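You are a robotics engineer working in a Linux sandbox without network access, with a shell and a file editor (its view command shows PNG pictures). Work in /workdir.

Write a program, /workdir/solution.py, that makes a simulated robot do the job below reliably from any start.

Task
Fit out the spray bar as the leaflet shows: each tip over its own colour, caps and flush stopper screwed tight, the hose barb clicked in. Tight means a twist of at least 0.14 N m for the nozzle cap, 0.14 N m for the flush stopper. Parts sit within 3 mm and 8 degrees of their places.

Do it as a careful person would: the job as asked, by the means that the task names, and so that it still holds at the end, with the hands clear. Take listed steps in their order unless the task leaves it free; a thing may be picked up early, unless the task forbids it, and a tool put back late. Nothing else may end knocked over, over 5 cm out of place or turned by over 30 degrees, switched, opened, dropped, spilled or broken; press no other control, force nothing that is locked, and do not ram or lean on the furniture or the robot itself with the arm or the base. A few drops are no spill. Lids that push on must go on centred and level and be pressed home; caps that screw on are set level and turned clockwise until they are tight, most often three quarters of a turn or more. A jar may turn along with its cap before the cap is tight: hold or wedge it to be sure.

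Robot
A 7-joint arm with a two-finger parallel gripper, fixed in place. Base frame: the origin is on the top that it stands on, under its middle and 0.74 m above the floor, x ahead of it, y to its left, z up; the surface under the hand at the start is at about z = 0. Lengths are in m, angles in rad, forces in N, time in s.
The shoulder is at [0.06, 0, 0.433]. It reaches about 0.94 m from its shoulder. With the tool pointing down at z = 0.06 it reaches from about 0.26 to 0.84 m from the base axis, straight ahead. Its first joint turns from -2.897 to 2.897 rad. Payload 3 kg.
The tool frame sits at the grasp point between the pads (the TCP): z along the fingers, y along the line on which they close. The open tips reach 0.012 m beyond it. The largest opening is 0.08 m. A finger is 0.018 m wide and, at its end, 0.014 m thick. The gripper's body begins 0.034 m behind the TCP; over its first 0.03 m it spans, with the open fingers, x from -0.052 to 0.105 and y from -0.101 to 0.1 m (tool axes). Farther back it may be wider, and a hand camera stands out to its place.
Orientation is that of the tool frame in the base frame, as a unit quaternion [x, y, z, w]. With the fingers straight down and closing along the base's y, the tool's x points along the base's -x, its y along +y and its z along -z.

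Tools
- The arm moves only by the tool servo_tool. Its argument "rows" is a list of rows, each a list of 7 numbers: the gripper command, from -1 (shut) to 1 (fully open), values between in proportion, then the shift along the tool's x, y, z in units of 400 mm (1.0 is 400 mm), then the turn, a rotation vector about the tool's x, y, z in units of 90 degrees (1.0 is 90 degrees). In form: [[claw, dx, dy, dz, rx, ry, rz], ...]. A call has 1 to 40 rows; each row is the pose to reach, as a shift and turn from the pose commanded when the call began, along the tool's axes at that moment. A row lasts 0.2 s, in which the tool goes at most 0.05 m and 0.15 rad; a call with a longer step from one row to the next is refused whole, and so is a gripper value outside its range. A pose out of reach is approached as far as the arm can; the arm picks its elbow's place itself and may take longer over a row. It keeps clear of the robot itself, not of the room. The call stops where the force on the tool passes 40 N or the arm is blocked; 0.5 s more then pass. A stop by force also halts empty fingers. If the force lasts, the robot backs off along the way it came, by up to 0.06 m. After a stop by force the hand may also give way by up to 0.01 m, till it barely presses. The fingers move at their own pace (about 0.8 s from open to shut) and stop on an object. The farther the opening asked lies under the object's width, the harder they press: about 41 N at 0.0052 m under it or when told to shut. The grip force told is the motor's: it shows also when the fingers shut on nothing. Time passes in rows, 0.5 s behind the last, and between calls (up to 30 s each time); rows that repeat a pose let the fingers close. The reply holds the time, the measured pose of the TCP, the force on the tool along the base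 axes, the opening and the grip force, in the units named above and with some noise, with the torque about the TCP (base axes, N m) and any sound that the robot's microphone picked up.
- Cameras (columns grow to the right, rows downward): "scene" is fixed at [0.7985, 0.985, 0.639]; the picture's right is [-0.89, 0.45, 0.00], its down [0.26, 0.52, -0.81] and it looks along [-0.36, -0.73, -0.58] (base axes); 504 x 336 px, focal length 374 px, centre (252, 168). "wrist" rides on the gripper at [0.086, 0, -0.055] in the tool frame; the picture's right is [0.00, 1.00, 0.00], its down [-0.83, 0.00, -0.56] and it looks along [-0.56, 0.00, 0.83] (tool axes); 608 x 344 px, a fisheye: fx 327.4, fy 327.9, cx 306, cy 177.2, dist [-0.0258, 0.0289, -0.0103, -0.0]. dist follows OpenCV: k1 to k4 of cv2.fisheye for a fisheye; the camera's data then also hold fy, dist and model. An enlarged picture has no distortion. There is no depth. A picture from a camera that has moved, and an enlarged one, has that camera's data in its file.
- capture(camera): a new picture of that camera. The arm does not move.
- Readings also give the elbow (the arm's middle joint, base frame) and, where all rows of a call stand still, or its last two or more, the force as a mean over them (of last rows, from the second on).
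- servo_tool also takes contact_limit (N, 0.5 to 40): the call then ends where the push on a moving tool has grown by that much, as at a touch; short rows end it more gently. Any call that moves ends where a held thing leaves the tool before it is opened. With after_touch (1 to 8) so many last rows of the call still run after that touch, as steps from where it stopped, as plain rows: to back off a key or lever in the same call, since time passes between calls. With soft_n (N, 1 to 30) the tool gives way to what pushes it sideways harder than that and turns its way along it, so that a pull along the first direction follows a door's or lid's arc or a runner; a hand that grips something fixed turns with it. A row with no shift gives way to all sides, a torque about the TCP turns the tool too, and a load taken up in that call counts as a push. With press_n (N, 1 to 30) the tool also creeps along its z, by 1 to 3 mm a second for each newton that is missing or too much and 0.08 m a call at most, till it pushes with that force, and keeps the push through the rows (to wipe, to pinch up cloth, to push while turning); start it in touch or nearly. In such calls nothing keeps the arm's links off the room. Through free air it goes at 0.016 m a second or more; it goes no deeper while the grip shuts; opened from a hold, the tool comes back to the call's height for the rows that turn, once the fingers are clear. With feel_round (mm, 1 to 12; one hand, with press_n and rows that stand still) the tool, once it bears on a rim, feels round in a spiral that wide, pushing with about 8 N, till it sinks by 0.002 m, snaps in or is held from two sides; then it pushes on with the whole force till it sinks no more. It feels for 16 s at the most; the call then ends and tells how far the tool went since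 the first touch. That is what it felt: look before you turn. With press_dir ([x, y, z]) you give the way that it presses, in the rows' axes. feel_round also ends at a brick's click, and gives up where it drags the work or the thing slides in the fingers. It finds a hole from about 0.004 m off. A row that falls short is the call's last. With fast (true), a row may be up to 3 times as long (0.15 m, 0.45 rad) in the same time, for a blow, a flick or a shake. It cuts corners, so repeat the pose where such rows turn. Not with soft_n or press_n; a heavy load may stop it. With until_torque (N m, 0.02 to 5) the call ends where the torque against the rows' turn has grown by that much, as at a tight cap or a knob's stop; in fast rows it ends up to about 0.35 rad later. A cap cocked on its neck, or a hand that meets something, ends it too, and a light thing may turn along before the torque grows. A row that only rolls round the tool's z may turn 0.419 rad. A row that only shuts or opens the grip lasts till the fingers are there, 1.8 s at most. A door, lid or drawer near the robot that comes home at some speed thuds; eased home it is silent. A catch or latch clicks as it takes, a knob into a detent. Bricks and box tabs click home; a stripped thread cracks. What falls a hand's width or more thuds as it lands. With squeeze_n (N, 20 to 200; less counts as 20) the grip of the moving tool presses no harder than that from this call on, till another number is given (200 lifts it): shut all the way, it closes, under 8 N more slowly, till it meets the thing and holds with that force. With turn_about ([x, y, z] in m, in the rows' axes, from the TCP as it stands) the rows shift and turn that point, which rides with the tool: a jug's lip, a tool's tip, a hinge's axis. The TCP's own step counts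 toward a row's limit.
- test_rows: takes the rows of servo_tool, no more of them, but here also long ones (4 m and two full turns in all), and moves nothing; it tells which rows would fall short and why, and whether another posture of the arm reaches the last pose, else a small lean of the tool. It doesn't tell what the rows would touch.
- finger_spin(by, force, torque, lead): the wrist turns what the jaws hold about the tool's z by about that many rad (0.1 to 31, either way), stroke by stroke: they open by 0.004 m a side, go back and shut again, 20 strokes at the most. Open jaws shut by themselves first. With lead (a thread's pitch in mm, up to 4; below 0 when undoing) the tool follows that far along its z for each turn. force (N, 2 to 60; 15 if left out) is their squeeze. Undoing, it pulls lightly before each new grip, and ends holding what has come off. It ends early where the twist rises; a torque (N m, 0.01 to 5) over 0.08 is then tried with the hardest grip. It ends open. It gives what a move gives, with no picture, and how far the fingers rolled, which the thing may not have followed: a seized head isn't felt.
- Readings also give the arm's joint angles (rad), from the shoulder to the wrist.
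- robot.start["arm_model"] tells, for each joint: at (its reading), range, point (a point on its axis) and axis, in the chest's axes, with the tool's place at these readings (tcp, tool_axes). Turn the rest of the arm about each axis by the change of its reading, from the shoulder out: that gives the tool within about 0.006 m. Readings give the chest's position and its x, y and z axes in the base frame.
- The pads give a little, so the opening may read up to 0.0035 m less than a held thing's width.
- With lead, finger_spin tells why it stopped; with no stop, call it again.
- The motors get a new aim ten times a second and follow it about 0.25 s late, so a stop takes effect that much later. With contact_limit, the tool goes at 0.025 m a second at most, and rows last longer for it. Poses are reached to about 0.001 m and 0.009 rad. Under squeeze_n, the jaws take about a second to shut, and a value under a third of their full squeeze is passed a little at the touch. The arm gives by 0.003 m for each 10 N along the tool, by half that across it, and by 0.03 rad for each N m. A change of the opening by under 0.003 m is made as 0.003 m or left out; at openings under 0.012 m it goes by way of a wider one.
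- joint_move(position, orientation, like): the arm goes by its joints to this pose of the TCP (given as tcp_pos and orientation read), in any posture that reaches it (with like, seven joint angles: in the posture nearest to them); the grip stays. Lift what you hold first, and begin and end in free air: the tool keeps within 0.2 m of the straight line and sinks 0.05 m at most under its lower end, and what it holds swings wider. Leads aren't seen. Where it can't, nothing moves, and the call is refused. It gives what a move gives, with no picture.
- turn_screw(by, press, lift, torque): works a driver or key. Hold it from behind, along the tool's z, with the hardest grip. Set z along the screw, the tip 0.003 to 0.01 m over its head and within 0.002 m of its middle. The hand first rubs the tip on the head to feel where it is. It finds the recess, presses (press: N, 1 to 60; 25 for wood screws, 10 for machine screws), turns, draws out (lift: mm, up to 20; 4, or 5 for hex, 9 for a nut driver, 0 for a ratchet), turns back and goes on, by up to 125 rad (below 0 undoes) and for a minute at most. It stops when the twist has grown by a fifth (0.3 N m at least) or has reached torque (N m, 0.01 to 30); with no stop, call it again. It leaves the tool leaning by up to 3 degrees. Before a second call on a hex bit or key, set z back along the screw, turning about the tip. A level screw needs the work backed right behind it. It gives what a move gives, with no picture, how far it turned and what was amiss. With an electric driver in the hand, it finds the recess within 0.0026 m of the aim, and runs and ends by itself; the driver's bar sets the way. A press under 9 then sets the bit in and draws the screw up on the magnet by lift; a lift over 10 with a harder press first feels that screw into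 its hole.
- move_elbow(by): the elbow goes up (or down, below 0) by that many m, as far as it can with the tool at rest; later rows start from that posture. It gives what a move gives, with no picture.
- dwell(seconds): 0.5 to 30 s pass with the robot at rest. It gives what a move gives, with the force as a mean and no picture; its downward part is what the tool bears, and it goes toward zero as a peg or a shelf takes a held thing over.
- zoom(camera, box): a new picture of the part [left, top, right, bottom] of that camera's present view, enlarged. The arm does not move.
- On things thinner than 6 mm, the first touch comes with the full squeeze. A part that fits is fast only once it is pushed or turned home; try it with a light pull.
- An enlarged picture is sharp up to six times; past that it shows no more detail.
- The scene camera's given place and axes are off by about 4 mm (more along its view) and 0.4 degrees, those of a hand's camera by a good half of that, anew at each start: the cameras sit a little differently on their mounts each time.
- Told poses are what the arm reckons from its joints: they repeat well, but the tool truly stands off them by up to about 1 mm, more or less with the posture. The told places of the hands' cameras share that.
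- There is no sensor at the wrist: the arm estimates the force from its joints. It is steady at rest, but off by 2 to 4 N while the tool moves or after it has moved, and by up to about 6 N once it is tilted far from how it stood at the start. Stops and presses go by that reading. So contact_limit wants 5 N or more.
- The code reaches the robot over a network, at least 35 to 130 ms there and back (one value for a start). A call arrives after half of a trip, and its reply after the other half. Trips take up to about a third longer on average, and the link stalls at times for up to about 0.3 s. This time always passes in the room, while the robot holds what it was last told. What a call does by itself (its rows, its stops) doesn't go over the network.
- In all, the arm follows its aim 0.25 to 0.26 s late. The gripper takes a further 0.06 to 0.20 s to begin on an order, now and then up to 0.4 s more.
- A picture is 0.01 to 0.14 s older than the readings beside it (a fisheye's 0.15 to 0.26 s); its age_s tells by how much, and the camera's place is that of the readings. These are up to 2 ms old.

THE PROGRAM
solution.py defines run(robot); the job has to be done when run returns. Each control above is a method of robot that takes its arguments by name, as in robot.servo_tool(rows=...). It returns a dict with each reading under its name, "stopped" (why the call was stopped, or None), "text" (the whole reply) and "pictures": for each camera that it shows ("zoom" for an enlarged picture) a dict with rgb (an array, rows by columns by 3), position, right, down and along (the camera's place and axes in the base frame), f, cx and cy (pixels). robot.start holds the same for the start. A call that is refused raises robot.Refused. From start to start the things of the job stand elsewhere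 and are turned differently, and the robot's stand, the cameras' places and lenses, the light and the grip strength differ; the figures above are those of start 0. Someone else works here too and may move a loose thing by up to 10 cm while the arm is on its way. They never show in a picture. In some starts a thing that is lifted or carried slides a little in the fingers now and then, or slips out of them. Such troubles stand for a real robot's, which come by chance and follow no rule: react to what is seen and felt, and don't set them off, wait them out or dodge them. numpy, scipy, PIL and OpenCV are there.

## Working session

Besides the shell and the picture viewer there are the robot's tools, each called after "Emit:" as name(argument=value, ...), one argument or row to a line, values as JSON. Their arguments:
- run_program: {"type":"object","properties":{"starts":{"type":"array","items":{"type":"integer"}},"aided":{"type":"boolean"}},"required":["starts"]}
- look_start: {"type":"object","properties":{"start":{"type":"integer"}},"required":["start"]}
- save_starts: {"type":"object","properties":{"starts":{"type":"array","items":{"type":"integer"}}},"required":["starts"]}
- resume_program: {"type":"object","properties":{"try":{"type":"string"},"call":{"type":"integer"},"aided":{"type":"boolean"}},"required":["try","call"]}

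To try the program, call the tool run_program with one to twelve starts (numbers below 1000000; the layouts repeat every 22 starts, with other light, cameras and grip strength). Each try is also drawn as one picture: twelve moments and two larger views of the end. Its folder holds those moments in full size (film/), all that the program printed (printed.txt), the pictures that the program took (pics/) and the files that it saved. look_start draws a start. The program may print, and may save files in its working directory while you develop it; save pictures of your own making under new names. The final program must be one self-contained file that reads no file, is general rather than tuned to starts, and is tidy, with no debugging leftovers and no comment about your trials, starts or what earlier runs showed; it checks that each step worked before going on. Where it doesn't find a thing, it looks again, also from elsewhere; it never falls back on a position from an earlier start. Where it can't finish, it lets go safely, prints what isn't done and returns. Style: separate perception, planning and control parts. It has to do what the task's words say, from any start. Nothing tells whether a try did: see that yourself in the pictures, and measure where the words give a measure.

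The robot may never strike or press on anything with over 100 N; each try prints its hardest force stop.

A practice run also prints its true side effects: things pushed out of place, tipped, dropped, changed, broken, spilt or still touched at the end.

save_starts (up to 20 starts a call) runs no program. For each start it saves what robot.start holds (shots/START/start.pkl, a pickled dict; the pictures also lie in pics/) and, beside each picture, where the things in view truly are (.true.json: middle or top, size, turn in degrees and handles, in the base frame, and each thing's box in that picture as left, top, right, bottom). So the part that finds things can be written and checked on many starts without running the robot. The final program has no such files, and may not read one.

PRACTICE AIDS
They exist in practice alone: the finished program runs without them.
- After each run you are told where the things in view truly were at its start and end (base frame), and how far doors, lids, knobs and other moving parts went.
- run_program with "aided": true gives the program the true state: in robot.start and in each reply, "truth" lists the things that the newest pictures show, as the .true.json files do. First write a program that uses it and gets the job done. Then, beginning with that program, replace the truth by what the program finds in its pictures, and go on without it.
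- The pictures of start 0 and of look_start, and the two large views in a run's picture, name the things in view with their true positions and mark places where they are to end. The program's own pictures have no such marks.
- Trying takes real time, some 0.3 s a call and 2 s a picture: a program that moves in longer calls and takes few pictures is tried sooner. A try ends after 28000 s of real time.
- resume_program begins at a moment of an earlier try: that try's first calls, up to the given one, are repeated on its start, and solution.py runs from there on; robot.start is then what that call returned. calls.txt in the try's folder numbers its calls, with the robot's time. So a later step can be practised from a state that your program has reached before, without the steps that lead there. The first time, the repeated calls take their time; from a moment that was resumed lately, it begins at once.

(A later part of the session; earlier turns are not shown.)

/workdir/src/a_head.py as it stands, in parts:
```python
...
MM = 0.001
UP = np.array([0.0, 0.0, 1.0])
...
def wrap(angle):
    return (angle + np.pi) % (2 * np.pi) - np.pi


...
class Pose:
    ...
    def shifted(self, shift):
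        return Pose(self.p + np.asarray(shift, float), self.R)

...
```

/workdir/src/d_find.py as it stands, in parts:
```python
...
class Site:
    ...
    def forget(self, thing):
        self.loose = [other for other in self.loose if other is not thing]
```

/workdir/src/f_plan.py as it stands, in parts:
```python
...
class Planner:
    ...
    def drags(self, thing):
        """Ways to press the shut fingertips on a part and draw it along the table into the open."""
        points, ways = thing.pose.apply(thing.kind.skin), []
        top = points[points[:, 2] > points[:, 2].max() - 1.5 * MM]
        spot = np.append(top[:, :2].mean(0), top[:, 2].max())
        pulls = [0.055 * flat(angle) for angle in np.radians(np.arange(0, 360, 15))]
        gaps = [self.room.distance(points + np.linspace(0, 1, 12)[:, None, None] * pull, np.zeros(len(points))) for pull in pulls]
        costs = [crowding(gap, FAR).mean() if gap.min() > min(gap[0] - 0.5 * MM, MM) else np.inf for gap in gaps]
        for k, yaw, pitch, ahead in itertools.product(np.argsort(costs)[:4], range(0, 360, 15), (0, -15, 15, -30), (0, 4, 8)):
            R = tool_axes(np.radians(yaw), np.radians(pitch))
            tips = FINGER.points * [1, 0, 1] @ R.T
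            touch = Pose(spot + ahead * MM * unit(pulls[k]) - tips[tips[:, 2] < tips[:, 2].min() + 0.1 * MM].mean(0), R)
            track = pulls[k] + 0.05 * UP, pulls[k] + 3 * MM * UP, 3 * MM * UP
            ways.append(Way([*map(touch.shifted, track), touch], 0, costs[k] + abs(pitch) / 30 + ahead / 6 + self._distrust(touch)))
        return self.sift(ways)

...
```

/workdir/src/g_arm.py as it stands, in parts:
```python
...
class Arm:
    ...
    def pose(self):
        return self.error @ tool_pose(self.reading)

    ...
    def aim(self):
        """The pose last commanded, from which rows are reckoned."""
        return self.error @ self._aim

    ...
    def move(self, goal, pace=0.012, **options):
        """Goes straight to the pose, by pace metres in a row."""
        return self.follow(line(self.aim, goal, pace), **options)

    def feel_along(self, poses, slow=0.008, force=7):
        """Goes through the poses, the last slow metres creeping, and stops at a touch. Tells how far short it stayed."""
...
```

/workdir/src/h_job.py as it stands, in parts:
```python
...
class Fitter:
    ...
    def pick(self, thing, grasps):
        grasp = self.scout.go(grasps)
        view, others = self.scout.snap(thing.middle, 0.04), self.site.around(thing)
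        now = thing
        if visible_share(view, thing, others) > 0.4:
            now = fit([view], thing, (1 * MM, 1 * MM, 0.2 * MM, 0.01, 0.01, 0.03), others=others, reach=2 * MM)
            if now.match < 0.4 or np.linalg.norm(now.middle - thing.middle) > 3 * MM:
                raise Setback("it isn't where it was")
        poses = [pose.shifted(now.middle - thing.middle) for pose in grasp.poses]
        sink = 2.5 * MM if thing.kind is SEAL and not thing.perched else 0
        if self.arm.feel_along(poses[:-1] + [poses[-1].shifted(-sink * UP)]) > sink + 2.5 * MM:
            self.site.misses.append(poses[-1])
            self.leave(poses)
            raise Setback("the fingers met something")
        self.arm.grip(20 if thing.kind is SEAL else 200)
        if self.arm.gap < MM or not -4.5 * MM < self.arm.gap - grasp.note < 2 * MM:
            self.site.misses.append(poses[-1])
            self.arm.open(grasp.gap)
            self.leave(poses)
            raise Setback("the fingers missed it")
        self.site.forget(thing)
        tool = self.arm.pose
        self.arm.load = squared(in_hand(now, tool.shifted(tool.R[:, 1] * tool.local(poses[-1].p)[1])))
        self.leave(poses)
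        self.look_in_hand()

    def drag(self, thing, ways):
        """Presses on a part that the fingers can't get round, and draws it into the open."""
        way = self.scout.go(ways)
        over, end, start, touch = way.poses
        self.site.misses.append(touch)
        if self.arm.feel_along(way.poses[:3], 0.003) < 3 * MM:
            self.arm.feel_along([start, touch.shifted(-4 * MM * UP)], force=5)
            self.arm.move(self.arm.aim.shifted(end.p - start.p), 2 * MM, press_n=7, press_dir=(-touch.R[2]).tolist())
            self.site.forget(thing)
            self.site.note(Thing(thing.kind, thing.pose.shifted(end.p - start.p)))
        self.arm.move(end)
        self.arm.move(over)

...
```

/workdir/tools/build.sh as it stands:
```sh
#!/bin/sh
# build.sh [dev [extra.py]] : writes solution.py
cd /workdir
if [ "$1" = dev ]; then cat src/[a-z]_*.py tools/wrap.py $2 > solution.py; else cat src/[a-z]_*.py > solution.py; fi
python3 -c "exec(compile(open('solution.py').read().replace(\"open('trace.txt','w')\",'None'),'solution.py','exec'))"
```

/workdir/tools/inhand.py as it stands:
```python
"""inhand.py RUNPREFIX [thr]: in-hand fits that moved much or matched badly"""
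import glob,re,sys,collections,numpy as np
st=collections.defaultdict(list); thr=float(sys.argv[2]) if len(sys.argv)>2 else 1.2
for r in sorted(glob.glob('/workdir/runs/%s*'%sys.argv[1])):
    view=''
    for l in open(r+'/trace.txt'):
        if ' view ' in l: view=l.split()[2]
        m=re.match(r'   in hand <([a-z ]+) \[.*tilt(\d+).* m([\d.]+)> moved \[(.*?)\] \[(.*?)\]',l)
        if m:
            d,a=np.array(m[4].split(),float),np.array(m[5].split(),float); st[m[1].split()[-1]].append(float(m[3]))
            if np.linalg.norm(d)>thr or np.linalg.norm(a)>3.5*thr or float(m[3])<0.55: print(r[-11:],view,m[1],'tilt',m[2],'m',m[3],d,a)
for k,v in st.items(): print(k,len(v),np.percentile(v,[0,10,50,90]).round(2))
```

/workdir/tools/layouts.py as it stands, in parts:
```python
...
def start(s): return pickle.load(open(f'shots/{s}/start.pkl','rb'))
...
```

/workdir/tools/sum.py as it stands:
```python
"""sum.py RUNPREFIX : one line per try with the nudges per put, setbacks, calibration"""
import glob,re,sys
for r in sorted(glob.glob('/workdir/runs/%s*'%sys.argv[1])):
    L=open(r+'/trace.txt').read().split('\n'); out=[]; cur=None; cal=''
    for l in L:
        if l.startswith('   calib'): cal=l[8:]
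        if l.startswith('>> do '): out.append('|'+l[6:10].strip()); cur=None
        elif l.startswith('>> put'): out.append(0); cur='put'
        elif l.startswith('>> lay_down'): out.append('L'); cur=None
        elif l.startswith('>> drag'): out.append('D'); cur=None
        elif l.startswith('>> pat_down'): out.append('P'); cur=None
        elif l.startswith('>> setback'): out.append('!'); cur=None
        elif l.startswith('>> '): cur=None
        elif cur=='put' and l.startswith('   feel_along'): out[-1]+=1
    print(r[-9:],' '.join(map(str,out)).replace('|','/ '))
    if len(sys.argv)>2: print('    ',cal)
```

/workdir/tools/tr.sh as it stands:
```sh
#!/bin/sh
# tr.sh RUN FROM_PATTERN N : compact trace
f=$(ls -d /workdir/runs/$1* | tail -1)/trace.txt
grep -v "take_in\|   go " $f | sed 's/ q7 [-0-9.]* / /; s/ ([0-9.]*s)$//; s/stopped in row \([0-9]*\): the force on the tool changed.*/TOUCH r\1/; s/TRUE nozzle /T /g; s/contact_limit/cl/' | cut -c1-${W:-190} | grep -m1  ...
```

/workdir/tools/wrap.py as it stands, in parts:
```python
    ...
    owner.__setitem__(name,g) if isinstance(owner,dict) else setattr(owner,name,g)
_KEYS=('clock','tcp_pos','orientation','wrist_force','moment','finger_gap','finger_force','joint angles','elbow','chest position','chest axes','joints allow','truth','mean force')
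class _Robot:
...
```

```bash
cd /workdir && export PYTHONPATH=$PYTHONPATH:. && cat > /tmp/e.py <<'E'
from tools.ed import sub
sub('h_job.py',('''            self.arm.feel_along([start, touch''','''            self.site.forget(thing)
            self.site.note'''),'''            self.arm.feel_along([start, touch.shifted(-4 * MM * UP)], force=5)
            self.arm.move(self.arm.pose.shifted(-2.2 * MM * UP))
            self.arm.move(self.arm.aim.shifted(end.p - start.p), 2 * MM, contact_limit=18)
''')
sub('f_plan.py','costs[k] + abs(pitch) / 30 + ahead / 6','costs[k] + abs(pitch) / 8 + ahead / 6')
sub('tools/wrap.py',"'truth','mean force')","'truth','mean force','stops so far')")
E
python3 /tmp/e.py && tools/build.sh dev
```

```text
(no output)
```

Emit:
run_program(
  starts=[110,111,112,113,114,115,116,117,118,119,120],
  aided=true,
)

```text
start 110: the program ran to its end; ended at 459 s after 240 calls; force stops 0; side effects: none; picture: runs/025_start110/film.png
truly, at the start (base frame, m): nozzle strainer middle [0.694, 0.371, 0.017], turned -89.0 degrees; rubber seal middle [0.682, 0.548, 0.017], turned -135.0 degrees; green nozzle tip middle [0.196, -0.02, 0.013], turned 160.0 degrees; nozzle strainer middle [0.632, 0.335, 0.017], turned 43.0 degrees; rubber seal middle [0.647, 0.513, 0.017], turned -135.0 degrees; purple nozzle tip middle [0.368, 0.1, 0.008], turned -150.0 degrees; nozzle strainer middle [0.48, 0.233, 0.017], turned 107.0 degrees; rubber seal middle [0.612, 0.477, 0.017], turned -135.0 degrees; yellow nozzle tip middle [0.41, 0.168, 0.008], turned 42.0 degrees; nozzle cap middle [0.253, -0.091, 0.01], turned 83.0 degrees; nozzle cap middle [0.246, 0.192, 0.01], turned -120.0 degrees; nozzle cap middle [0.427, 0.087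, 0.01], turned 28.0 degrees; hose barb middle [0.38, 0.376, 0.009], turned -170.0 degrees; flush stopper middle [0.473, 0.451, 0.008], turned 131.0 degrees; leaflet middle [0.682, 0.124, 0.133], turned -138.0 degrees; orange nozzle tip middle [0.249, 0.016, 0.019], turned -135.0 degrees
truly, at the end (base frame, m): nozzle strainer middle [0.372, 0.209, 0.071], turned -7.0 degrees; rubber seal middle [0.372, 0.208, 0.081], turned -44.0 degrees; green nozzle tip middle [0.196, -0.02, 0.013], turned 160.0 degrees; nozzle strainer middle [0.304, 0.493, 0.008], turned 85.0 degrees; rubber seal middle [0.444, 0.304, 0.002], turned -148.0 degrees; purple nozzle tip middle [0.368, 0.1, 0.008], turned -150.0 degrees; nozzle strainer middle [0.498, 0.336, 0.071], turned 129.0 degrees; rubber seal middle [0.434, 0.273, 0.078], turned -106.0 degrees; yellow nozzle tip middle [0.41, 0.168, 0.008], turned 42.0 degrees; nozzle cap middle [0.253, -0.091, 0.01], turned 83.0 degrees; nozzle cap middle [0.246, 0.192, 0.01], turned -120.0 degrees; nozzle cap middle [0.427, 0.087, 0.01], turned 28.0 degrees; hose barb middle [0.38, 0.376, 0.009], turned -170.0 degrees; flush stopper middle [0.473, 0.451, 0.008], turned 131.0 degrees; leaflet middle [0.682, 0.124, 0.133], turned -138.0 degrees; orange nozzle tip middle [0.249, 0.016, 0.019], turned -135.0 degrees
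seal, middle nozzle: it doesn't sit right
seal, middle nozzle: it doesn't sit right
seal, middle nozzle: no free way leads there
seal, middle nozzle: no free way leads there
seal, middle nozzle: no free way leads there
seal, middle nozzle: no free way leads there
Giving up: dev abort
Not done: seal (middle nozzle), seal (third nozzle), yellow tip (first nozzle), purple tip (middle nozzle), green tip (third nozzle), cap (first nozzle), cap (middle nozzle), cap (third nozzle), hose barb (IN), flush stopper (FLUSH)
real 615 s views 76

start 111: the program ran to its end; ended at 969 s after 532 calls; force stops 0; side effects: none; picture: runs/025_start111/film.png
truly, at the start (base frame, m): nozzle strainer middle [0.575, 0.583, 0.017], turned -137.0 degrees; rubber seal middle [0.718, 0.442, 0.017], turned -135.0 degrees; green nozzle tip middle [0.406, 0.008, 0.008], turned 60.0 degrees; nozzle strainer middle [0.571, 0.378, 0.017], turned -78.0 degrees; rubber seal middle [0.682, 0.406, 0.017], turned -135.0 degrees; nozzle strainer middle [0.684, 0.267, 0.017], turned -87.0 degrees; rubber seal middle [0.647, 0.371, 0.017], turned -135.0 degrees; nozzle cap middle [0.362, -0.132, 0.01], turned 114.0 degrees; nozzle cap middle [0.4, -0.077, 0.01], turned -38.0 degrees; nozzle cap middle [0.46, 0.032, 0.01], turned -172.0 degrees; hose barb middle [0.465, -0.052, 0.009], turned -97.0 degrees; flush stopper middle [0.297, 0.219, 0.008], turned 14.0 degrees; leaflet middle [0.661, -0.097, 0.133], turned -131.0 degrees
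truly, at the end (base frame, m): green nozzle tip middle [0.534, 0.23, 0.09], turned 71.0 degrees; purple nozzle tip middle [0.47, 0.167, 0.089], turned 136.0 degrees; yellow nozzle tip middle [0.406, 0.103, 0.09], turned -142.0 degrees; nozzle cap middle [0.407, 0.102, 0.078], turned 136.0 degrees; nozzle cap middle [0.47, 0.166, 0.078], turned -14.0 degrees; nozzle cap middle [0.534, 0.23, 0.078], turned -150.0 degrees; hose barb middle [0.589, 0.285, 0.071], turned 119.0 degrees; flush stopper middle [0.351, 0.047, 0.067], turned 180.0 degrees; orange nozzle tip middle [0.284, -0.091, 0.019], turned -135.0 degrees; leaflet middle [0.661, -0.097, 0.133], turned -131.0 degrees
The spray bar is fitted out.
real 1198 s views 115

start 112: the program ran to its end; ended at 504 s after 264 calls; force stops 0; side effects: none; picture: runs/025_start112/film.png
truly, at the start (base frame, m): nozzle strainer middle [0.605, -0.113, 0.017], turned -115.0 degrees; rubber seal middle [0.82, -0.195, 0.017], turned -180.0 degrees; green nozzle tip middle [0.196, -0.117, 0.008], turned -52.0 degrees; nozzle strainer middle [0.545, -0.055, 0.017], turned -101.0 degrees; rubber seal middle [0.77, -0.195, 0.017], turned -180.0 degrees; purple nozzle tip middle [0.3, -0.281, 0.008], turned -54.0 degrees; nozzle strainer middle [0.359, -0.267, 0.017], turned -36.0 degrees; rubber seal middle [0.72, -0.195, 0.017], turned -180.0 degrees; yellow nozzle tip middle [0.233, -0.307, 0.008], turned -39.0 degrees; nozzle cap middle [0.31, -0.375, 0.01], turned 87.0 degrees; nozzle cap middle [0.441, -0.054, 0.01], turned 125.0 degrees; nozzle cap middle [0.211, -0.399, 0.01], turned 109.0 degrees; hose barb middle [0.662, -0.3, 0.009], turned 93.0 degrees; flush stopper middle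 [0.458, -0.136, 0.008], turned -81.0 degrees
truly, at the end (base frame, m): nozzle strainer middle [0.45, -0.215, 0.071], turned -148.0 degrees; rubber seal middle [0.36, -0.215, 0.081], turned -80.0 degrees; green nozzle tip middle [0.196, -0.117, 0.008], turned -52.0 degrees; nozzle strainer middle [0.54, -0.215, 0.071], turned -114.0 degrees; purple nozzle tip middle [0.3, -0.281, 0.008], turned -54.0 degrees; nozzle strainer middle [0.361, -0.215, 0.071], turned -30.0 degrees; rubber seal middle [0.45, -0.215, 0.081], turned -174.0 degrees; yellow nozzle tip middle [0.233, -0.307, 0.008], turned -39.0 degrees; nozzle cap middle [0.31, -0.375, 0.01], turned 87.0 degrees; nozzle cap middle [0.441, -0.054, 0.01], turned 125.0 degrees; nozzle cap middle [0.211, -0.399, 0.01], turned 109.0 degrees; hose barb middle [0.662, -0.3, 0.009], turned 93.0 degrees; flush stopper middle [0.458, -0.136, 0.008], turned -81.0 degrees
seal, middle nozzle: it slipped out of the fingers
Giving up: no seal can be found
Not done: seal (third nozzle), yellow tip (first nozzle), purple tip (middle nozzle), green tip (third nozzle), cap (first nozzle), cap (middle nozzle), cap (third nozzle), hose barb (IN), flush stopper (FLUSH)
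real 643 s views 90

start 113: the program ran to its end; ended at 931 s after 527 calls; force stops 0; side effects: none; picture: runs/025_start113/film.png
truly, at the start (base frame, m): nozzle strainer middle [0.578, 0.519, 0.017], turned 98.0 degrees; rubber seal middle [0.753, 0.477, 0.017], turned -135.0 degrees; green nozzle tip middle [0.482, 0.04, 0.008], turned -177.0 degrees; nozzle strainer middle [0.525, 0.326, 0.017], turned 85.0 degrees; rubber seal middle [0.718, 0.442, 0.017], turned -135.0 degrees; purple nozzle tip middle [0.256, -0.178, 0.008], turned 99.0 degrees; nozzle strainer middle [0.494, 0.285, 0.017], turned -125.0 degrees; rubber seal middle [0.682, 0.406, 0.017], turned -135.0 degrees; yellow nozzle tip middle [0.49, 0.104, 0.008], turned -173.0 degrees; nozzle cap middle [0.372, 0.254, 0.01], turned 111.0 degrees; nozzle cap middle [0.311, 0.089, 0.01], turned -127.0 degrees; nozzle cap middle [0.388, -0.137, 0.01], turned -83.0 degrees; hose barb middle [0.444, 0.331, 0.009], turned 56.0 degrees; flush stopper middle [0.426, -0.048, 0.008], turned -171.0 degrees; leaflet middle [0.663, -0.083, 0.133], turned -138.0 degrees; orange nozzle tip middle [0.32, -0.055, 0.019], turned -135.0 degrees
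truly, at the end (base frame, m): green nozzle tip middle [0.569, 0.265, 0.09], turned -180.0 degrees; purple nozzle tip middle [0.506, 0.202, 0.09], turned -169.0 degrees; yellow nozzle tip middle [0.442, 0.138, 0.09], turned -143.0 degrees; nozzle cap middle [0.569, 0.265, 0.078], turned 106.0 degrees; nozzle cap middle [0.506, 0.201, 0.078], turned -89.0 degrees; nozzle cap middle [0.442, 0.138, 0.078], turned -60.0 degrees; hose barb middle [0.624, 0.32, 0.071], turned 120.0 degrees; flush stopper middle [0.387, 0.083, 0.067], turned 165.0 degrees; orange nozzle tip middle [0.32, -0.055, 0.019], turned -135.0 degrees; leaflet middle [0.663, -0.083, 0.133], turned -138.0 degrees
strainer, first nozzle: it isn't where it was
hose barb, IN: no free way leads there
flush stopper, FLUSH: no free way leads there
The spray bar is fitted out.
real 1198 s views 119

start 114: the program ran to its end; ended at 1159 s after 609 calls; force stops 0; side effects: none; picture: runs/025_start114/film.png
truly, at the start (base frame, m): nozzle strainer middle [0.637, 0.569, 0.017], turned -58.0 degrees; rubber seal middle [0.718, 0.442, 0.017], turned -135.0 degrees; green nozzle tip middle [0.4, -0.096, 0.008], turned -55.0 degrees; nozzle strainer middle [0.513, 0.325, 0.017], turned 29.0 degrees; rubber seal middle [0.682, 0.406, 0.017], turned -135.0 degrees; purple nozzle tip middle [0.211, -0.199, 0.008], turned -101.0 degrees; nozzle strainer middle [0.432, 0.264, 0.017], turned 174.0 degrees; rubber seal middle [0.647, 0.371, 0.017], turned -135.0 degrees; yellow nozzle tip middle [0.526, -0.024, 0.008], turned -100.0 degrees; nozzle cap middle [0.261, 0.204, 0.01], turned 90.0 degrees; nozzle cap middle [0.38, 0.024, 0.01], turned 38.0 degrees; nozzle cap middle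 [0.448, -0.013, 0.01], turned 48.0 degrees; hose barb middle [0.86, 0.233, 0.009], turned 116.0 degrees; flush stopper middle [0.614, 0.153, 0.008], turned -70.0 degrees; leaflet middle [0.733, -0.062, 0.133], turned -136.0 degrees; orange nozzle tip middle [0.284, -0.091, 0.019], turned -135.0 degrees
truly, at the end (base frame, m): nozzle cap middle [0.407, 0.102, 0.078], turned 45.0 degrees; nozzle cap middle [0.47, 0.166, 0.078], turned 75.0 degrees; nozzle cap middle [0.534, 0.23, 0.078], turned 90.0 degrees; hose barb middle [0.589, 0.285, 0.071], turned -14.0 degrees; flush stopper middle [0.351, 0.047, 0.067], turned -180.0 degrees
hose barb, IN: the fingers missed it
flush stopper, FLUSH: it doesn't screw down
Giving up: no flush stopper can be found
Not done: flush stopper (FLUSH)
real 1438 s views 143

start 115: the program ran to its end; ended at 414 s after 222 calls; force stops 0; side effects: none; picture: runs/025_start115/film.png
truly, at the start (base frame, m): nozzle strainer middle [0.416, 0.452, 0.017], turned -64.0 degrees; rubber seal middle [0.682, 0.548, 0.017], turned -135.0 degrees; green nozzle tip middle [0.287, 0.277, 0.008], turned -111.0 degrees; nozzle strainer middle [0.523, 0.61, 0.017], turned -57.0 degrees; rubber seal middle [0.647, 0.513, 0.017], turned -135.0 degrees; purple nozzle tip middle [0.365, 0.062, 0.008], turned -9.0 degrees; nozzle strainer middle [0.687, 0.259, 0.017], turned -59.0 degrees; rubber seal middle [0.612, 0.477, 0.017], turned -135.0 degrees; yellow nozzle tip middle [0.35, 0.31, 0.008], turned -21.0 degrees; nozzle cap middle [0.468, 0.103, 0.01], turned -123.0 degrees; nozzle cap middle [0.334, -0.021, 0.01], turned 146.0 degrees; nozzle cap middle [0.26, 0.125, 0.01], turned -126.0 degrees;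 hose barb middle [0.699, 0.424, 0.009], turned -54.0 degrees; flush stopper middle [0.447, 0.402, 0.008], turned -57.0 degrees; leaflet middle [0.666, 0.029, 0.133], turned -137.0 degrees; orange nozzle tip middle [0.249, 0.016, 0.019], turned -135.0 degrees
truly, at the end (base frame, m): green nozzle tip middle [0.287, 0.277, 0.008], turned -111.0 degrees; purple nozzle tip middle [0.365, 0.062, 0.008], turned -9.0 degrees; nozzle cap middle [0.468, 0.103, 0.01], turned -123.0 degrees; nozzle cap middle [0.334, -0.021, 0.01], turned 146.0 degrees; nozzle cap middle [0.26, 0.125, 0.01], turned -126.0 degrees; hose barb middle [0.699, 0.424, 0.009], turned -54.0 degrees; flush stopper middle [0.447, 0.402, 0.008], turned -57.0 degrees; orange nozzle tip middle [0.249, 0.016, 0.019], turned -135.0 degrees
Giving up: no yellow tip can be found
Not done: yellow tip (first nozzle), purple tip (middle nozzle), green tip (third nozzle), cap (first nozzle), cap (middle nozzle), cap (third nozzle), hose barb (IN), flush stopper (FLUSH)
real 579 s views 79

start 116: the program ran to its end; ended at 1117 s after 592 calls; force stops 0; side effects: none; picture: runs/025_start116/film.png
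truly, at the start (base frame, m): nozzle strainer middle [0.623, 0.217, 0.017], turned 140.0 degrees; green nozzle tip middle [0.458, 0.153, 0.008], turned 0.0 degrees; nozzle strainer middle [0.624, 0.291, 0.017], turned -82.0 degrees; purple nozzle tip middle [0.299, 0.042, 0.013], turned -54.0 degrees; nozzle strainer middle [0.576, 0.636, 0.017], turned -62.0 degrees; yellow nozzle tip middle [0.373, 0.044, 0.008], turned 90.0 degrees; nozzle cap middle [0.411, -0.005, 0.01], turned -138.0 degrees; nozzle cap middle [0.301, 0.249, 0.01], turned 173.0 degrees; nozzle cap middle [0.178, 0.047, 0.01], turned -23.0 degrees; hose barb middle [0.345, -0.032, 0.009], turned 110.0 degrees; flush stopper middle [0.522, 0.308, 0.008], turned 164.0 degrees
truly, at the end (base frame, m): yellow nozzle tip middle [0.372, 0.208, 0.089], turned 135.0 degrees; nozzle cap middle [0.499, 0.336, 0.078], turned -132.0 degrees; nozzle cap middle [0.435, 0.272, 0.078], turned 180.0 degrees; nozzle cap middle [0.371, 0.209, 0.078], turned -73.0 degrees; hose barb middle [0.554, 0.391, 0.071], turned -30.0 degrees; flush stopper middle [0.316, 0.153, 0.067], turned -164.0 degrees; orange nozzle tip middle [0.249, 0.016, 0.019], turned -135.0 degrees; leaflet middle [0.754, 0.13, 0.133], turned -144.0 degrees
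strainer, first nozzle: the fingers missed it
The spray bar is fitted out.
real 1377 s views 130

start 117: the program ran to its end; ended at 971 s after 518 calls; force stops 0; side effects: none; picture: runs/025_start117/film.png
truly, at the start (base frame, m): nozzle strainer middle [0.605, -0.292, 0.017], turned -98.0 degrees; rubber seal middle [0.77, -0.145, 0.017], turned -180.0 degrees; green nozzle tip middle [0.333, -0.234, 0.008], turned 4.0 degrees; nozzle strainer middle [0.592, -0.22, 0.017], turned -3.0 degrees; rubber seal middle [0.72, -0.145, 0.017], turned -180.0 degrees; purple nozzle tip middle [-0.036, -0.248, 0.008], turned -84.0 degrees; nozzle strainer middle [0.315, -0.082, 0.017], turned 53.0 degrees; rubber seal middle [0.67, -0.145, 0.017], turned -180.0 degrees; yellow nozzle tip middle [0.427, -0.194, 0.008], turned 167.0 degrees; nozzle cap middle [0.458, -0.114, 0.01], turned 57.0 degrees; nozzle cap middle [0.268, -0.222, 0.01], turned 51.0 degrees; nozzle cap middle [0.199, -0.318, 0.01], turned 171.0 degrees; hose barb middle [0.539, -0.217, 0.009], turned 66.0 degrees; flush stopper middle [0.404, -0.025, 0.008], turned 142.0 degrees
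truly, at the end (base frame, m): green nozzle tip middle [0.49, -0.165, 0.09], turned 60.0 degrees; purple nozzle tip middle [0.4, -0.165, 0.09], turned -22.0 degrees; yellow nozzle tip middle [0.31, -0.165, 0.09], turned -163.0 degrees; nozzle cap middle [0.4, -0.165, 0.078], turned -13.0 degrees; nozzle cap middle [0.49, -0.165, 0.078], turned 75.0 degrees; nozzle cap middle [0.31, -0.165, 0.078], turned -148.0 degrees; hose barb middle [0.568, -0.165, 0.071], turned 90.0 degrees; flush stopper middle [0.232, -0.165, 0.072], turned 150.0 degrees; leaflet middle [0.443, -0.501, 0.133], turned 167.0 degrees
green tip, third nozzle: it isn't where it was
flush stopper, FLUSH: no free way leads there
flush stopper, FLUSH: no free way leads there
flush stopper, FLUSH: no free way leads there
flush stopper, FLUSH: no free way leads there
flush stopper, FLUSH: no free way leads there
Giving up: dev abort
Not done: flush stopper (FLUSH)
real 1236 s views 123

start 118: the program ran to its end; ended at 1049 s after 557 calls; force stops 1, the hardest at 40 N; side effects: none; picture: runs/025_start118/film.png
truly, at the start (base frame, m): nozzle strainer middle [0.657, 0.498, 0.017], turned 26.0 degrees; rubber seal middle [0.753, 0.477, 0.017], turned -135.0 degrees; green nozzle tip middle [0.39, -0.063, 0.008], turned 14.0 degrees; nozzle strainer middle [0.796, 0.282, 0.017], turned 107.0 degrees; rubber seal middle [0.718, 0.442, 0.017], turned -135.0 degrees; purple nozzle tip middle [0.258, -0.185, 0.008], turned -7.0 degrees; nozzle strainer middle [0.744, 0.228, 0.017], turned 93.0 degrees; rubber seal middle [0.682, 0.406, 0.017], turned -135.0 degrees; yellow nozzle tip middle [0.404, 0.238, 0.008], turned -66.0 degrees; nozzle cap middle [0.587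, 0.193, 0.01], turned 88.0 degrees; nozzle cap middle [0.421, -0.179, 0.01], turned -4.0 degrees; nozzle cap middle [0.315, 0.217, 0.01], turned 105.0 degrees; hose barb middle [0.499, 0.253, 0.009], turned -81.0 degrees; flush stopper middle [0.449, 0.033, 0.008], turned 35.0 degrees; leaflet middle [0.703, -0.05, 0.133], turned -127.0 degrees; orange nozzle tip middle [0.32, -0.055, 0.019], turned -135.0 degrees
truly, at the end (base frame, m): green nozzle tip middle [0.569, 0.264, 0.09], turned 60.0 degrees; purple nozzle tip middle [0.505, 0.202, 0.09], turned 8.0 degrees; yellow nozzle tip middle [0.442, 0.137, 0.09], turned -78.0 degrees; nozzle cap middle [0.569, 0.265, 0.078], turned 106.0 degrees; nozzle cap middle [0.442, 0.138, 0.078], turned 16.0 degrees; nozzle cap middle [0.506, 0.201, 0.078], turned 75.0 degrees; hose barb middle [0.624, 0.32, 0.071], turned -60.0 degrees; flush stopper middle [0.387, 0.083, 0.067], turned -180.0 degrees; orange nozzle tip middle [0.32, -0.055, 0.019], turned -135.0 degrees; leaflet middle [0.703, -0.05, 0.133], turned -127.0 degrees
cap, middle nozzle: the fingers missed it
The spray bar is fitted out.
real 1328 s views 120

start 119: the program ran to its end; ended at 1062 s after 556 calls; force stops 0; side effects: none; picture: runs/025_start119/film.png
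truly, at the start (base frame, m): nozzle strainer middle [0.752, -0.244, 0.007], turned -25.0 degrees; rubber seal middle [0.82, -0.145, 0.017], turned -180.0 degrees; green nozzle tip middle [0.365, -0.072, 0.008], turned -98.0 degrees; nozzle strainer middle [0.897, -0.091, 0.017], turned -68.0 degrees; rubber seal middle [0.77, -0.145, 0.017], turned -180.0 degrees; purple nozzle tip middle [0.318, -0.293, 0.008], turned -78.0 degrees; nozzle strainer middle [0.595, -0.242, 0.017], turned 53.0 degrees; yellow nozzle tip middle [0.282, -0.224, 0.008], turned 68.0 degrees; nozzle cap middle [0.439, -0.003, 0.01], turned 95.0 degrees; nozzle cap middle [0.259, -0.021, 0.01], turned 112.0 degrees; nozzle cap middle [0.255, -0.284, 0.01], turned 142.0 degrees; hose barb middle [0.513, -0.033, 0.009], turned -50.0 degrees; flush stopper middle [0.061, -0.259, 0.008], turned -162.0 degrees; leaflet middle [0.472, -0.492, 0.133], turned -173.0 degrees; orange nozzle tip middle [0.137, -0.215, 0.019], turned 180.0 degrees
truly, at the end (base frame, m): green nozzle tip middle [0.54, -0.165, 0.09], turned -111.0 degrees; purple nozzle tip middle [0.449, -0.165, 0.09], turned -38.0 degrees; yellow nozzle tip middle [0.36, -0.165, 0.09], turned 69.0 degrees; nozzle cap middle [0.36, -0.165, 0.078], turned 60.0 degrees; nozzle cap middle [0.54, -0.165, 0.078], turned 61.0 degrees; nozzle cap middle [0.45, -0.165, 0.078], turned 150.0 degrees; hose barb middle [0.618, -0.165, 0.071], turned 76.0 degrees; flush stopper middle [0.282, -0.165, 0.067], turned 0.0 degrees; orange nozzle tip middle [0.137, -0.215, 0.019], turned 180.0 degrees; leaflet middle [0.472, -0.492, 0.133], turned -173.0 degrees
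cap, middle nozzle: stopped on the way: stopped in row 19: the arm was blocked (arm near the robot's body); the commanded pose is now the measured one
The spray bar is fitted out.
real 1275 s views 119

start 120: the program ran to its end; ended at 803 s after 436 calls; force stops 0; side effects: none; picture: runs/025_start120/film.png
truly, at the start (base frame, m): nozzle strainer middle [0.626, 0.456, 0.017], turned 16.0 degrees; rubber seal middle [0.753, 0.477, 0.017], turned -135.0 degrees; green nozzle tip middle [0.327, -0.108, 0.008], turned 179.0 degrees; nozzle strainer middle [0.475, 0.312, 0.017], turned 150.0 degrees; rubber seal middle [0.718, 0.442, 0.017], turned -135.0 degrees; purple nozzle tip middle [0.342, 0.085, 0.008], turned -108.0 degrees; nozzle strainer middle [0.672, 0.229, 0.017], turned -95.0 degrees; rubber seal middle [0.682, 0.406, 0.017], turned -135.0 degrees; yellow nozzle tip middle [0.498, 0.018, 0.008], turned -60.0 degrees; nozzle cap middle [0.451, 0.047, 0.01], turned 92.0 degrees; nozzle cap middle [0.281, -0.191, 0.01], turned 50.0 degrees; nozzle cap middle [0.581, -0.107, 0.01], turned 14.0 degrees; hose barb middle [0.595, 0.157, 0.014], turned -160.0 degrees; flush stopper middle [0.51, 0.294, 0.008], turned -115.0 degrees; orange nozzle tip middle [0.32, -0.055, 0.019], turned -135.0 degrees; leaflet middle [0.779, 0.07, 0.133], turned -125.0 degrees
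truly, at the end (base frame, m): rubber seal middle [0.569, 0.265, 0.081], turned 174.0 degrees; green nozzle tip middle [0.569, 0.265, 0.09], turned -91.0 degrees; nozzle strainer middle [0.569, 0.265, 0.071], turned 133.0 degrees; purple nozzle tip middle [0.506, 0.201, 0.09], turned -155.0 degrees; yellow nozzle tip middle [0.442, 0.138, 0.09], turned -42.0 degrees; nozzle cap middle [0.442, 0.138, 0.078], turned 92.0 degrees; nozzle cap middle [0.506, 0.201, 0.078], turned 105.0 degrees; nozzle cap middle [0.581, -0.107, 0.01], turned 14.0 degrees; hose barb middle [0.595, 0.157, 0.014], turned -160.0 degrees; flush stopper middle [0.51, 0.294, 0.008], turned -115.0 degrees
Giving up: no cap can be found
Not done: cap (third nozzle), hose barb (IN), flush stopper (FLUSH)
real 1051 s views 124
```

```bash
cd /workdir && python3 tools/sum.py 025; W=170 tools/tr.sh 025_start110 ">> do strainer middle" 400 | grep -v "joint 0\|servo 1  \|seal_shows" | grep -n "" | sed -n '1,22p;55,125p'
```

```text
_start110 / stra 1 / stra 1 / stra 1 / seal 1 / seal 1 P P ! 1 P P ! D ! D ! D ! D !
_start111 / stra 1 / stra 1 / stra 1 / seal 1 P / seal 1 / seal 1 P / yell 1 / purp 1 / gree 1 / cap 1 / cap 1 / cap 1 / hose 4 / flus 1
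_start112 / stra 1 / stra 1 / stra 1 / seal 1 P / seal ! 1 / seal D
_start113 / stra ! 1 / stra 1 / stra 3 / seal 1 / seal 1 / seal 1 / yell 1 / purp 1 / gree 1 / cap 1 / cap 1 / cap 1 / hose ! 1 / flus 0 ! L 1
_start114 / stra 1 / stra 1 / stra 1 / seal 1 / seal 1 / seal 1 / yell 1 / purp 1 / gree 1 / cap 1 / cap 1 / cap 1 / hose ! 1 / flus L 1 !
_start115 / stra 1 / stra 1 / stra 1 / seal 1 / seal 1 / seal 1 / yell
_start116 / stra ! 1 / stra L 1 / stra 1 / seal 1 / seal 1 / seal 1 / yell 1 / purp 1 / gree 1 / cap L 1 / cap 1 / cap 1 / hose 2 / flus L 1
_start117 / stra 1 / stra 1 / stra 1 / seal 1 P / seal 1 / seal 1 / yell 1 / purp 1 / gree ! 1 / cap 1 / cap 1 / cap 1 / hose L 1 / flus 1 ! ! ! ! !
_start118 / stra 1 / stra 1 / stra 1 / seal 1 / seal 1 / seal 1 / yell 1 / purp 1 / gree 1 / cap 1 / cap ! 1 / cap 1 / hose L 1 / flus 1
_start119 / stra 1 / stra 1 / stra 1 / seal 1 / seal 1 / seal 1 / yell 1 / purp 1 / gree 1 / cap 1 / cap ! 1 / cap 1 / hose 4 / flus L 1
_start120 / stra 1 / stra L 1 / stra 1 / seal 1 / seal 1 / seal 1 / yell 1 / purp 1 / gree 1 / cap 1 / cap 1 / cap
1:>> do strainer middle nozzle
2:     #70 view 27
3:     #72 view 28
4:   examine <strainer [631.5 336.1  18.1] fl1.6 tilt0 yaw-2 m0.76> -> <strainer [631.7 335.6  16.3] fl-0.3 tilt0 yaw8 m0.86>
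5:>> pick <strainer [631.7 335.6  16.3] fl-0.3 tilt0 yaw8 m0.86> chain
6:     #76 view 29 T strainer [0.632, 0.335, 0.017] tilt0 yaw43.0 z[0.0, 0.033]
7:   fit [<view 29>] <strainer [632.5 335.3  16.3] fl-0.2 tilt0 yaw8 m0.96> moved [ 0.8 -0.2  0.1]
8:     #77 servo 14 {'cl': 7} t161 [632.2 335.2  46.5] F [0.1, 1.4, -1.2] Mz 0.0 gap 20.3  
9:     #78 servo 8 {'cl': 7} t163 [632.9 335.7  37.6] F [1.4, 1.1, 0.4] Mz 0.04 gap 20.3  
10:   feel_along [[632.4 335.3  98.3] [632.4 335.3  38.3]] -> 0.0000
11:     #79 servo 1 {'squeeze_n': 200} t164 [633.  335.8  37.9] F [1.1, 1.0, 1.6] Mz 0.06 gap 6.7  
12:     #80 servo 6  t166 [632.1 335.1  98.2] F [1.0, 2.0, 0.0] Mz -0.08 gap 6.7  
13:     #81 view 30 T strainer [0.631, 0.335, 0.077] tilt1 yaw43.0 z[0.06, 0.093]
14:   in hand <strainer [631.5 335.1  76.6] fl60.0 tilt1 yaw8 m0.82> moved [ 0.2 -0.1  0.1] [0.6 0.1 0.1]
15:>> put [435.  272.8  53.7] middle nozzle
16:     #84 view 31 T strainer [0.435, 0.272, 0.116] tilt0 yaw80.0 z[0.099, 0.132]
17:   in hand <strainer [434.8 272.8 115.5] fl98.9 tilt0 yaw45 m0.83> moved [ 0.1 -0.  -0. ] [-0.1  0.   0. ]
18:     #85 servo 8 {'cl': 9} t171 [435.4 272.6 117.3] F [2.7, 1.6, 1.5] Mz -0.02 gap 6.7  
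19:     #86 servo 19 {'cl': 9} t176 [435.8 272.7  91.8] F [0.5, 2.1, 4.2] Mz -0.08 gap 6.7  
20:   feel_along [[435.5 272.9 136.9] [435.5 272.9  91.4]] 0.0255 9 -> 0.0000
21:     #88 servo 5  t179 [435.7 272.7 136.5] F [1.1, -0.3, -1.6] Mz -0.07 gap 14.5  
22:>> check_seat <strainer [435.  272.8  70.3] fl53.7 tilt0 yaw45 m1.00> middle nozzle
55:>> pick <seal [682.3 548.7  17.2] fl15.7 tilt0 yaw1 m0.95> chain
56:     #118 view 41 TRUE rubber seal [0.682, 0.548, 0.017] tilt0 yaw-135.0 z[0.015, 0.018]
57:   fit [<view 41>] <seal [682.7 549.   17.2] fl15.6 tilt1 yaw1 m1.00> moved [ 0.3  0.3 -0.1]
58:     #119 servo 14 {'cl': 7} t230 [683.3 549.3  35.7] F [1.1, 2.4, -0.9] Mz -0.06 gap 28.7  
59:     #120 servo 8 {'cl': 7} t233 [684.2 550.   28.7] F [0.8, 1.3, -0.9] Mz -0.16 gap 28.7  
60:   feel_along [[683.7 549.6  88.1] [683.7 549.6  28.1]] -> 0.0000
61:     #121 servo 1 {'squeeze_n': 20} t234 [684.1 550.   28.5] F [0.7, 1.3, -1.0] Mz -0.17 gap 15.4  
62:     #122 servo 5  t236 [683.6 549.8  87.8] F [0.2, -0.6, -0.2] Mz 0.02 gap 15.4  
63:     #123 view 42 TRUE rubber seal [0.682, 0.548, 0.077] tilt3 yaw-133.0 z[0.074, 0.079]
64:   in hand <seal [682.  549.   76.5] fl74.7 tilt2 yaw2 m1.00> moved [-0.  0. -0.] [ 1.6 -0.4 -1.9]
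65:>> put [371.3 209.2  78.7] first nozzle
66:     #126 view 43 TRUE rubber seal [0.371, 0.208, 0.127] tilt1 yaw-45.0 z[0.125, 0.129]
67:   in hand <seal [371.2 208.8 127.4] fl125.9 tilt1 yaw90 m0.95> moved [0.1 0.  0.1] [ 0.2 -0.3 -0.4]
68:     #127 servo 10 {'cl': 9} t244 [371.1 211.  104.8] F [1.6, 1.6, 1.2] Mz 0.01 gap 15.1  
69:     #128 servo 10 {'cl': 9} t247 [370.7 210.6  94.3] F [-0.8, 1.6, 4.1] Mz 0.0 gap 15.1  
70:   feel_along [[371. 211. 139.] [371.  211.   93.5]] 0.0116 9 -> 0.0000
71:     #130 servo 5  t249 [370.8 210.6 139.5] F [0.4, 1.6, -0.3] Mz -0.01 gap 23.2  
72:>> check_seat <seal [371.3 209.2  80.2] fl78.7 tilt0 yaw90 m1.00> first nozzle
73:     #131 view 44 T strainer [0.372, 0.209, 0.071] tilt0 yaw-7.0 z[0.054, 0.087] TRUE rubber seal [0.372, 0.208, 0.081] tilt0 yaw-44.0 z[0.079, 0.082]
74:   sits_right <view 44> <seal [371.3 209.2  80.2] fl78.7 tilt0 yaw90 m1.00> Site -> <seal [371.3 209.2  80.2] fl78.7 tilt0 yaw90 m1.00>
75:>> do seal middle nozzle
76:     #133 view 45
77:     #135 view 46
78:   examine <seal [649.6 512.4  14.5] fl13.0 tilt0 yaw1 m0.94> -> <seal [646.6 513.3  15.9] fl14.4 tilt0 yaw-1 m0.97>
79:>> pick <seal [646.6 513.3  15.9] fl14.4 tilt0 yaw-1 m0.97> chain
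80:     #139 view 47 TRUE rubber seal [0.647, 0.513, 0.017] tilt0 yaw-135.0 z[0.015, 0.018]
81:   fit [<view 47>] <seal [647.1 513.8  15.9] fl14.3 tilt1 yaw-1 m1.00> moved [ 0.5  0.4 -0. ]
82:     #140 servo 14 {'cl': 7} t265 [646.8 516.9  34. ] F [0.8, 1.5, 1.6] Mz -0.09 gap 29.3  
83:     #141 servo 8 {'cl': 7} t268 [646.9 516.7  26.5] F [0.7, 1.4, 0.9] Mz -0.04 gap 29.3  
84:   feel_along [[647.1 516.7  86.2] [647.1 516.7  26.2]] -> 0.0000
85:     #142 servo 1 {'squeeze_n': 20} t269 [647.  516.7  26.6] F [0.8, 1.4, 1.0] Mz -0.04 gap 16.2  
86:     #143 servo 5  t271 [647.  516.3  86.4] F [0.0, 1.9, -0.9] Mz -0.04 gap 16.2  
87:     #144 view 48 TRUE rubber seal [0.647, 0.512, 0.077] tilt5 yaw-135.0 z[0.075, 0.08]
88:   in hand <seal [647.  514.3  76.7] fl74.7 tilt3 yaw-0 m1.00> moved [-1.1  0.1 -0.8] [ 3.  -0.1 -1.7]
89:>> put [435.  272.8  78.7] middle nozzle
90:     #147 view 49 TRUE rubber seal [0.436, 0.272, 0.129] tilt2 yaw-75.0 z[0.127, 0.131]
91:   in hand <seal [434.9 272.7 128.9] fl127.2 tilt1 yaw61 m1.00> moved [0. 0. 0.] [ 1.1 -0.1 -0.7]
92:     #148 servo 10 {'cl': 9} t277 [433.5 274.6 105.2] F [0.5, 2.6, -0.1] Mz 0.05 gap 16.2  
93:     #149 servo 10 {'cl': 9} t280 [434.8 274.3  96.4] F [1.8, 2.7, -0.5] Mz 0.09 gap 15.9  ['TOUCH r10
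94:   feel_along [[433.7 274.5 138.9] [433.7 274.5  93.4]] 0.0116 9 -> 0.0032
95:     #151 servo 5  t283 [433.1 274.3 138.8] F [0.5, 1.4, 0.8] Mz 0.02 gap 24.1  
96:>> check_seat <seal [435.  272.8  80.2] fl78.7 tilt0 yaw60 m1.00> middle nozzle
97:     #152 view 50 T strainer [0.435, 0.272, 0.071] tilt0 yaw79.0 z[0.054, 0.087] TRUE rubber seal [0.436, 0.272, 0.085] tilt32 yaw-72.0 z[0.078, 0.092]
98:   sits_right <view 50> <seal [435.  272.8  80.2] fl78.7 tilt0 yaw60 m1.00> Site -> None
99:>> pat_down <seal [435.  272.8  80.2] fl78.7 tilt0 yaw60 m1.00>
100:     #156 servo 8 {'cl': 7} t288 [435.4 272.6 105.4] F [0.1, 1.4, -0.1] Mz 0.03 gap 11.0  
101:     #157 servo 10 {'cl': 7} t290 [434.5 272.9 101.1] F [0.8, 1.8, 2.1] Mz -0.01 gap 11.0  ['TOUCH r8
102:   feel_along [[435.  272.8 125.6] [435.  272.8  93.1]] 0.0120 -> 0.0080
103:     #158 servo 3  t291 [435.3 272.5 125.3] F [-0.5, 0.8, -2.4] Mz 0.03 gap 11.0  
104:     #160 view 51 T strainer [0.436, 0.272, 0.071] tilt0 yaw79.0 z[0.054, 0.087] TRUE rubber seal [0.436, 0.272, 0.085] tilt30 yaw-72.0 z[0.078, 0.091]
105:   sits_right <view 51> <seal [435.  272.8  80.2] fl78.7 tilt0 yaw60 m1.00> Site -> None
106:     #162 view 52 T strainer [0.436, 0.272, 0.071] tilt0 yaw79.0 z[0.054, 0.087] TRUE rubber seal [0.436, 0.272, 0.085] tilt30 yaw-72.0 z[0.078, 0.091]
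107:   sits_right <view 52> <seal [435.  272.8  80.2] fl78.7 tilt0 yaw60 m1.00> Site -> None
108:>> pat_down <seal [435.  272.8  80.2] fl78.7 tilt0 yaw60 m1.00>
109:     #165 servo 8 {'cl': 7} t302 [435.4 272.8 104.8] F [0.2, 3.0, 1.1] Mz -0.09 gap 11.0  
110:     #166 servo 10 {'cl': 7} t305 [434.7 272.5  95.4] F [0.9, 2.6, 2.7] Mz -0.09 gap 11.3  ['TOUCH r10
111:   feel_along [[435.  272.8 125.6] [435.  272.8  93.1]] 0.0120 -> 0.0023
112:     #167 servo 3  t306 [434.8 272.7 125.6] F [0.5, 0.4, -0.7] Mz -0.12 gap 11.3  
113:     #169 view 53
114:   sits_right <view 53> <seal [435.  272.8  80.2] fl78.7 tilt0 yaw60 m1.00> Site -> None
115:>> scan [0.435  0.2728 0.0787]
116:     #172 view 54
117:>> setback seal, middle nozzle: it doesn't sit right
118:     #174 view 55
119:     #176 view 56
120:   examine <seal [610.3 478.2  14.3] fl12.9 tilt0 yaw0 m0.95> -> <seal [611.5 477.6  16.4] fl14.9 tilt0 yaw2 m0.97>
121:>> pick <seal [611.5 477.6  16.4] fl14.9 tilt0 yaw2 m0.97> chain
122:     #180 view 57 TRUE rubber seal [0.612, 0.477, 0.017] tilt0 yaw-135.0 z[0.015, 0.018]
123:   fit [<view 57>] <seal [611.1 477.9  16.3] fl14.8 tilt1 yaw2 m1.00> moved [-0.4  0.3 -0.1]
124:     #181 servo 14 {'cl': 7} t335 [611.  477.9  33.8] F [1.0, 2.1, 1.7] Mz -0.05 gap 29.0  
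125:     #182 servo 8 {'cl': 7} t337 [611.3 477.9  26. ] F [-0.6, 1.9, 0.8] Mz -0.05 gap 29.0  
```

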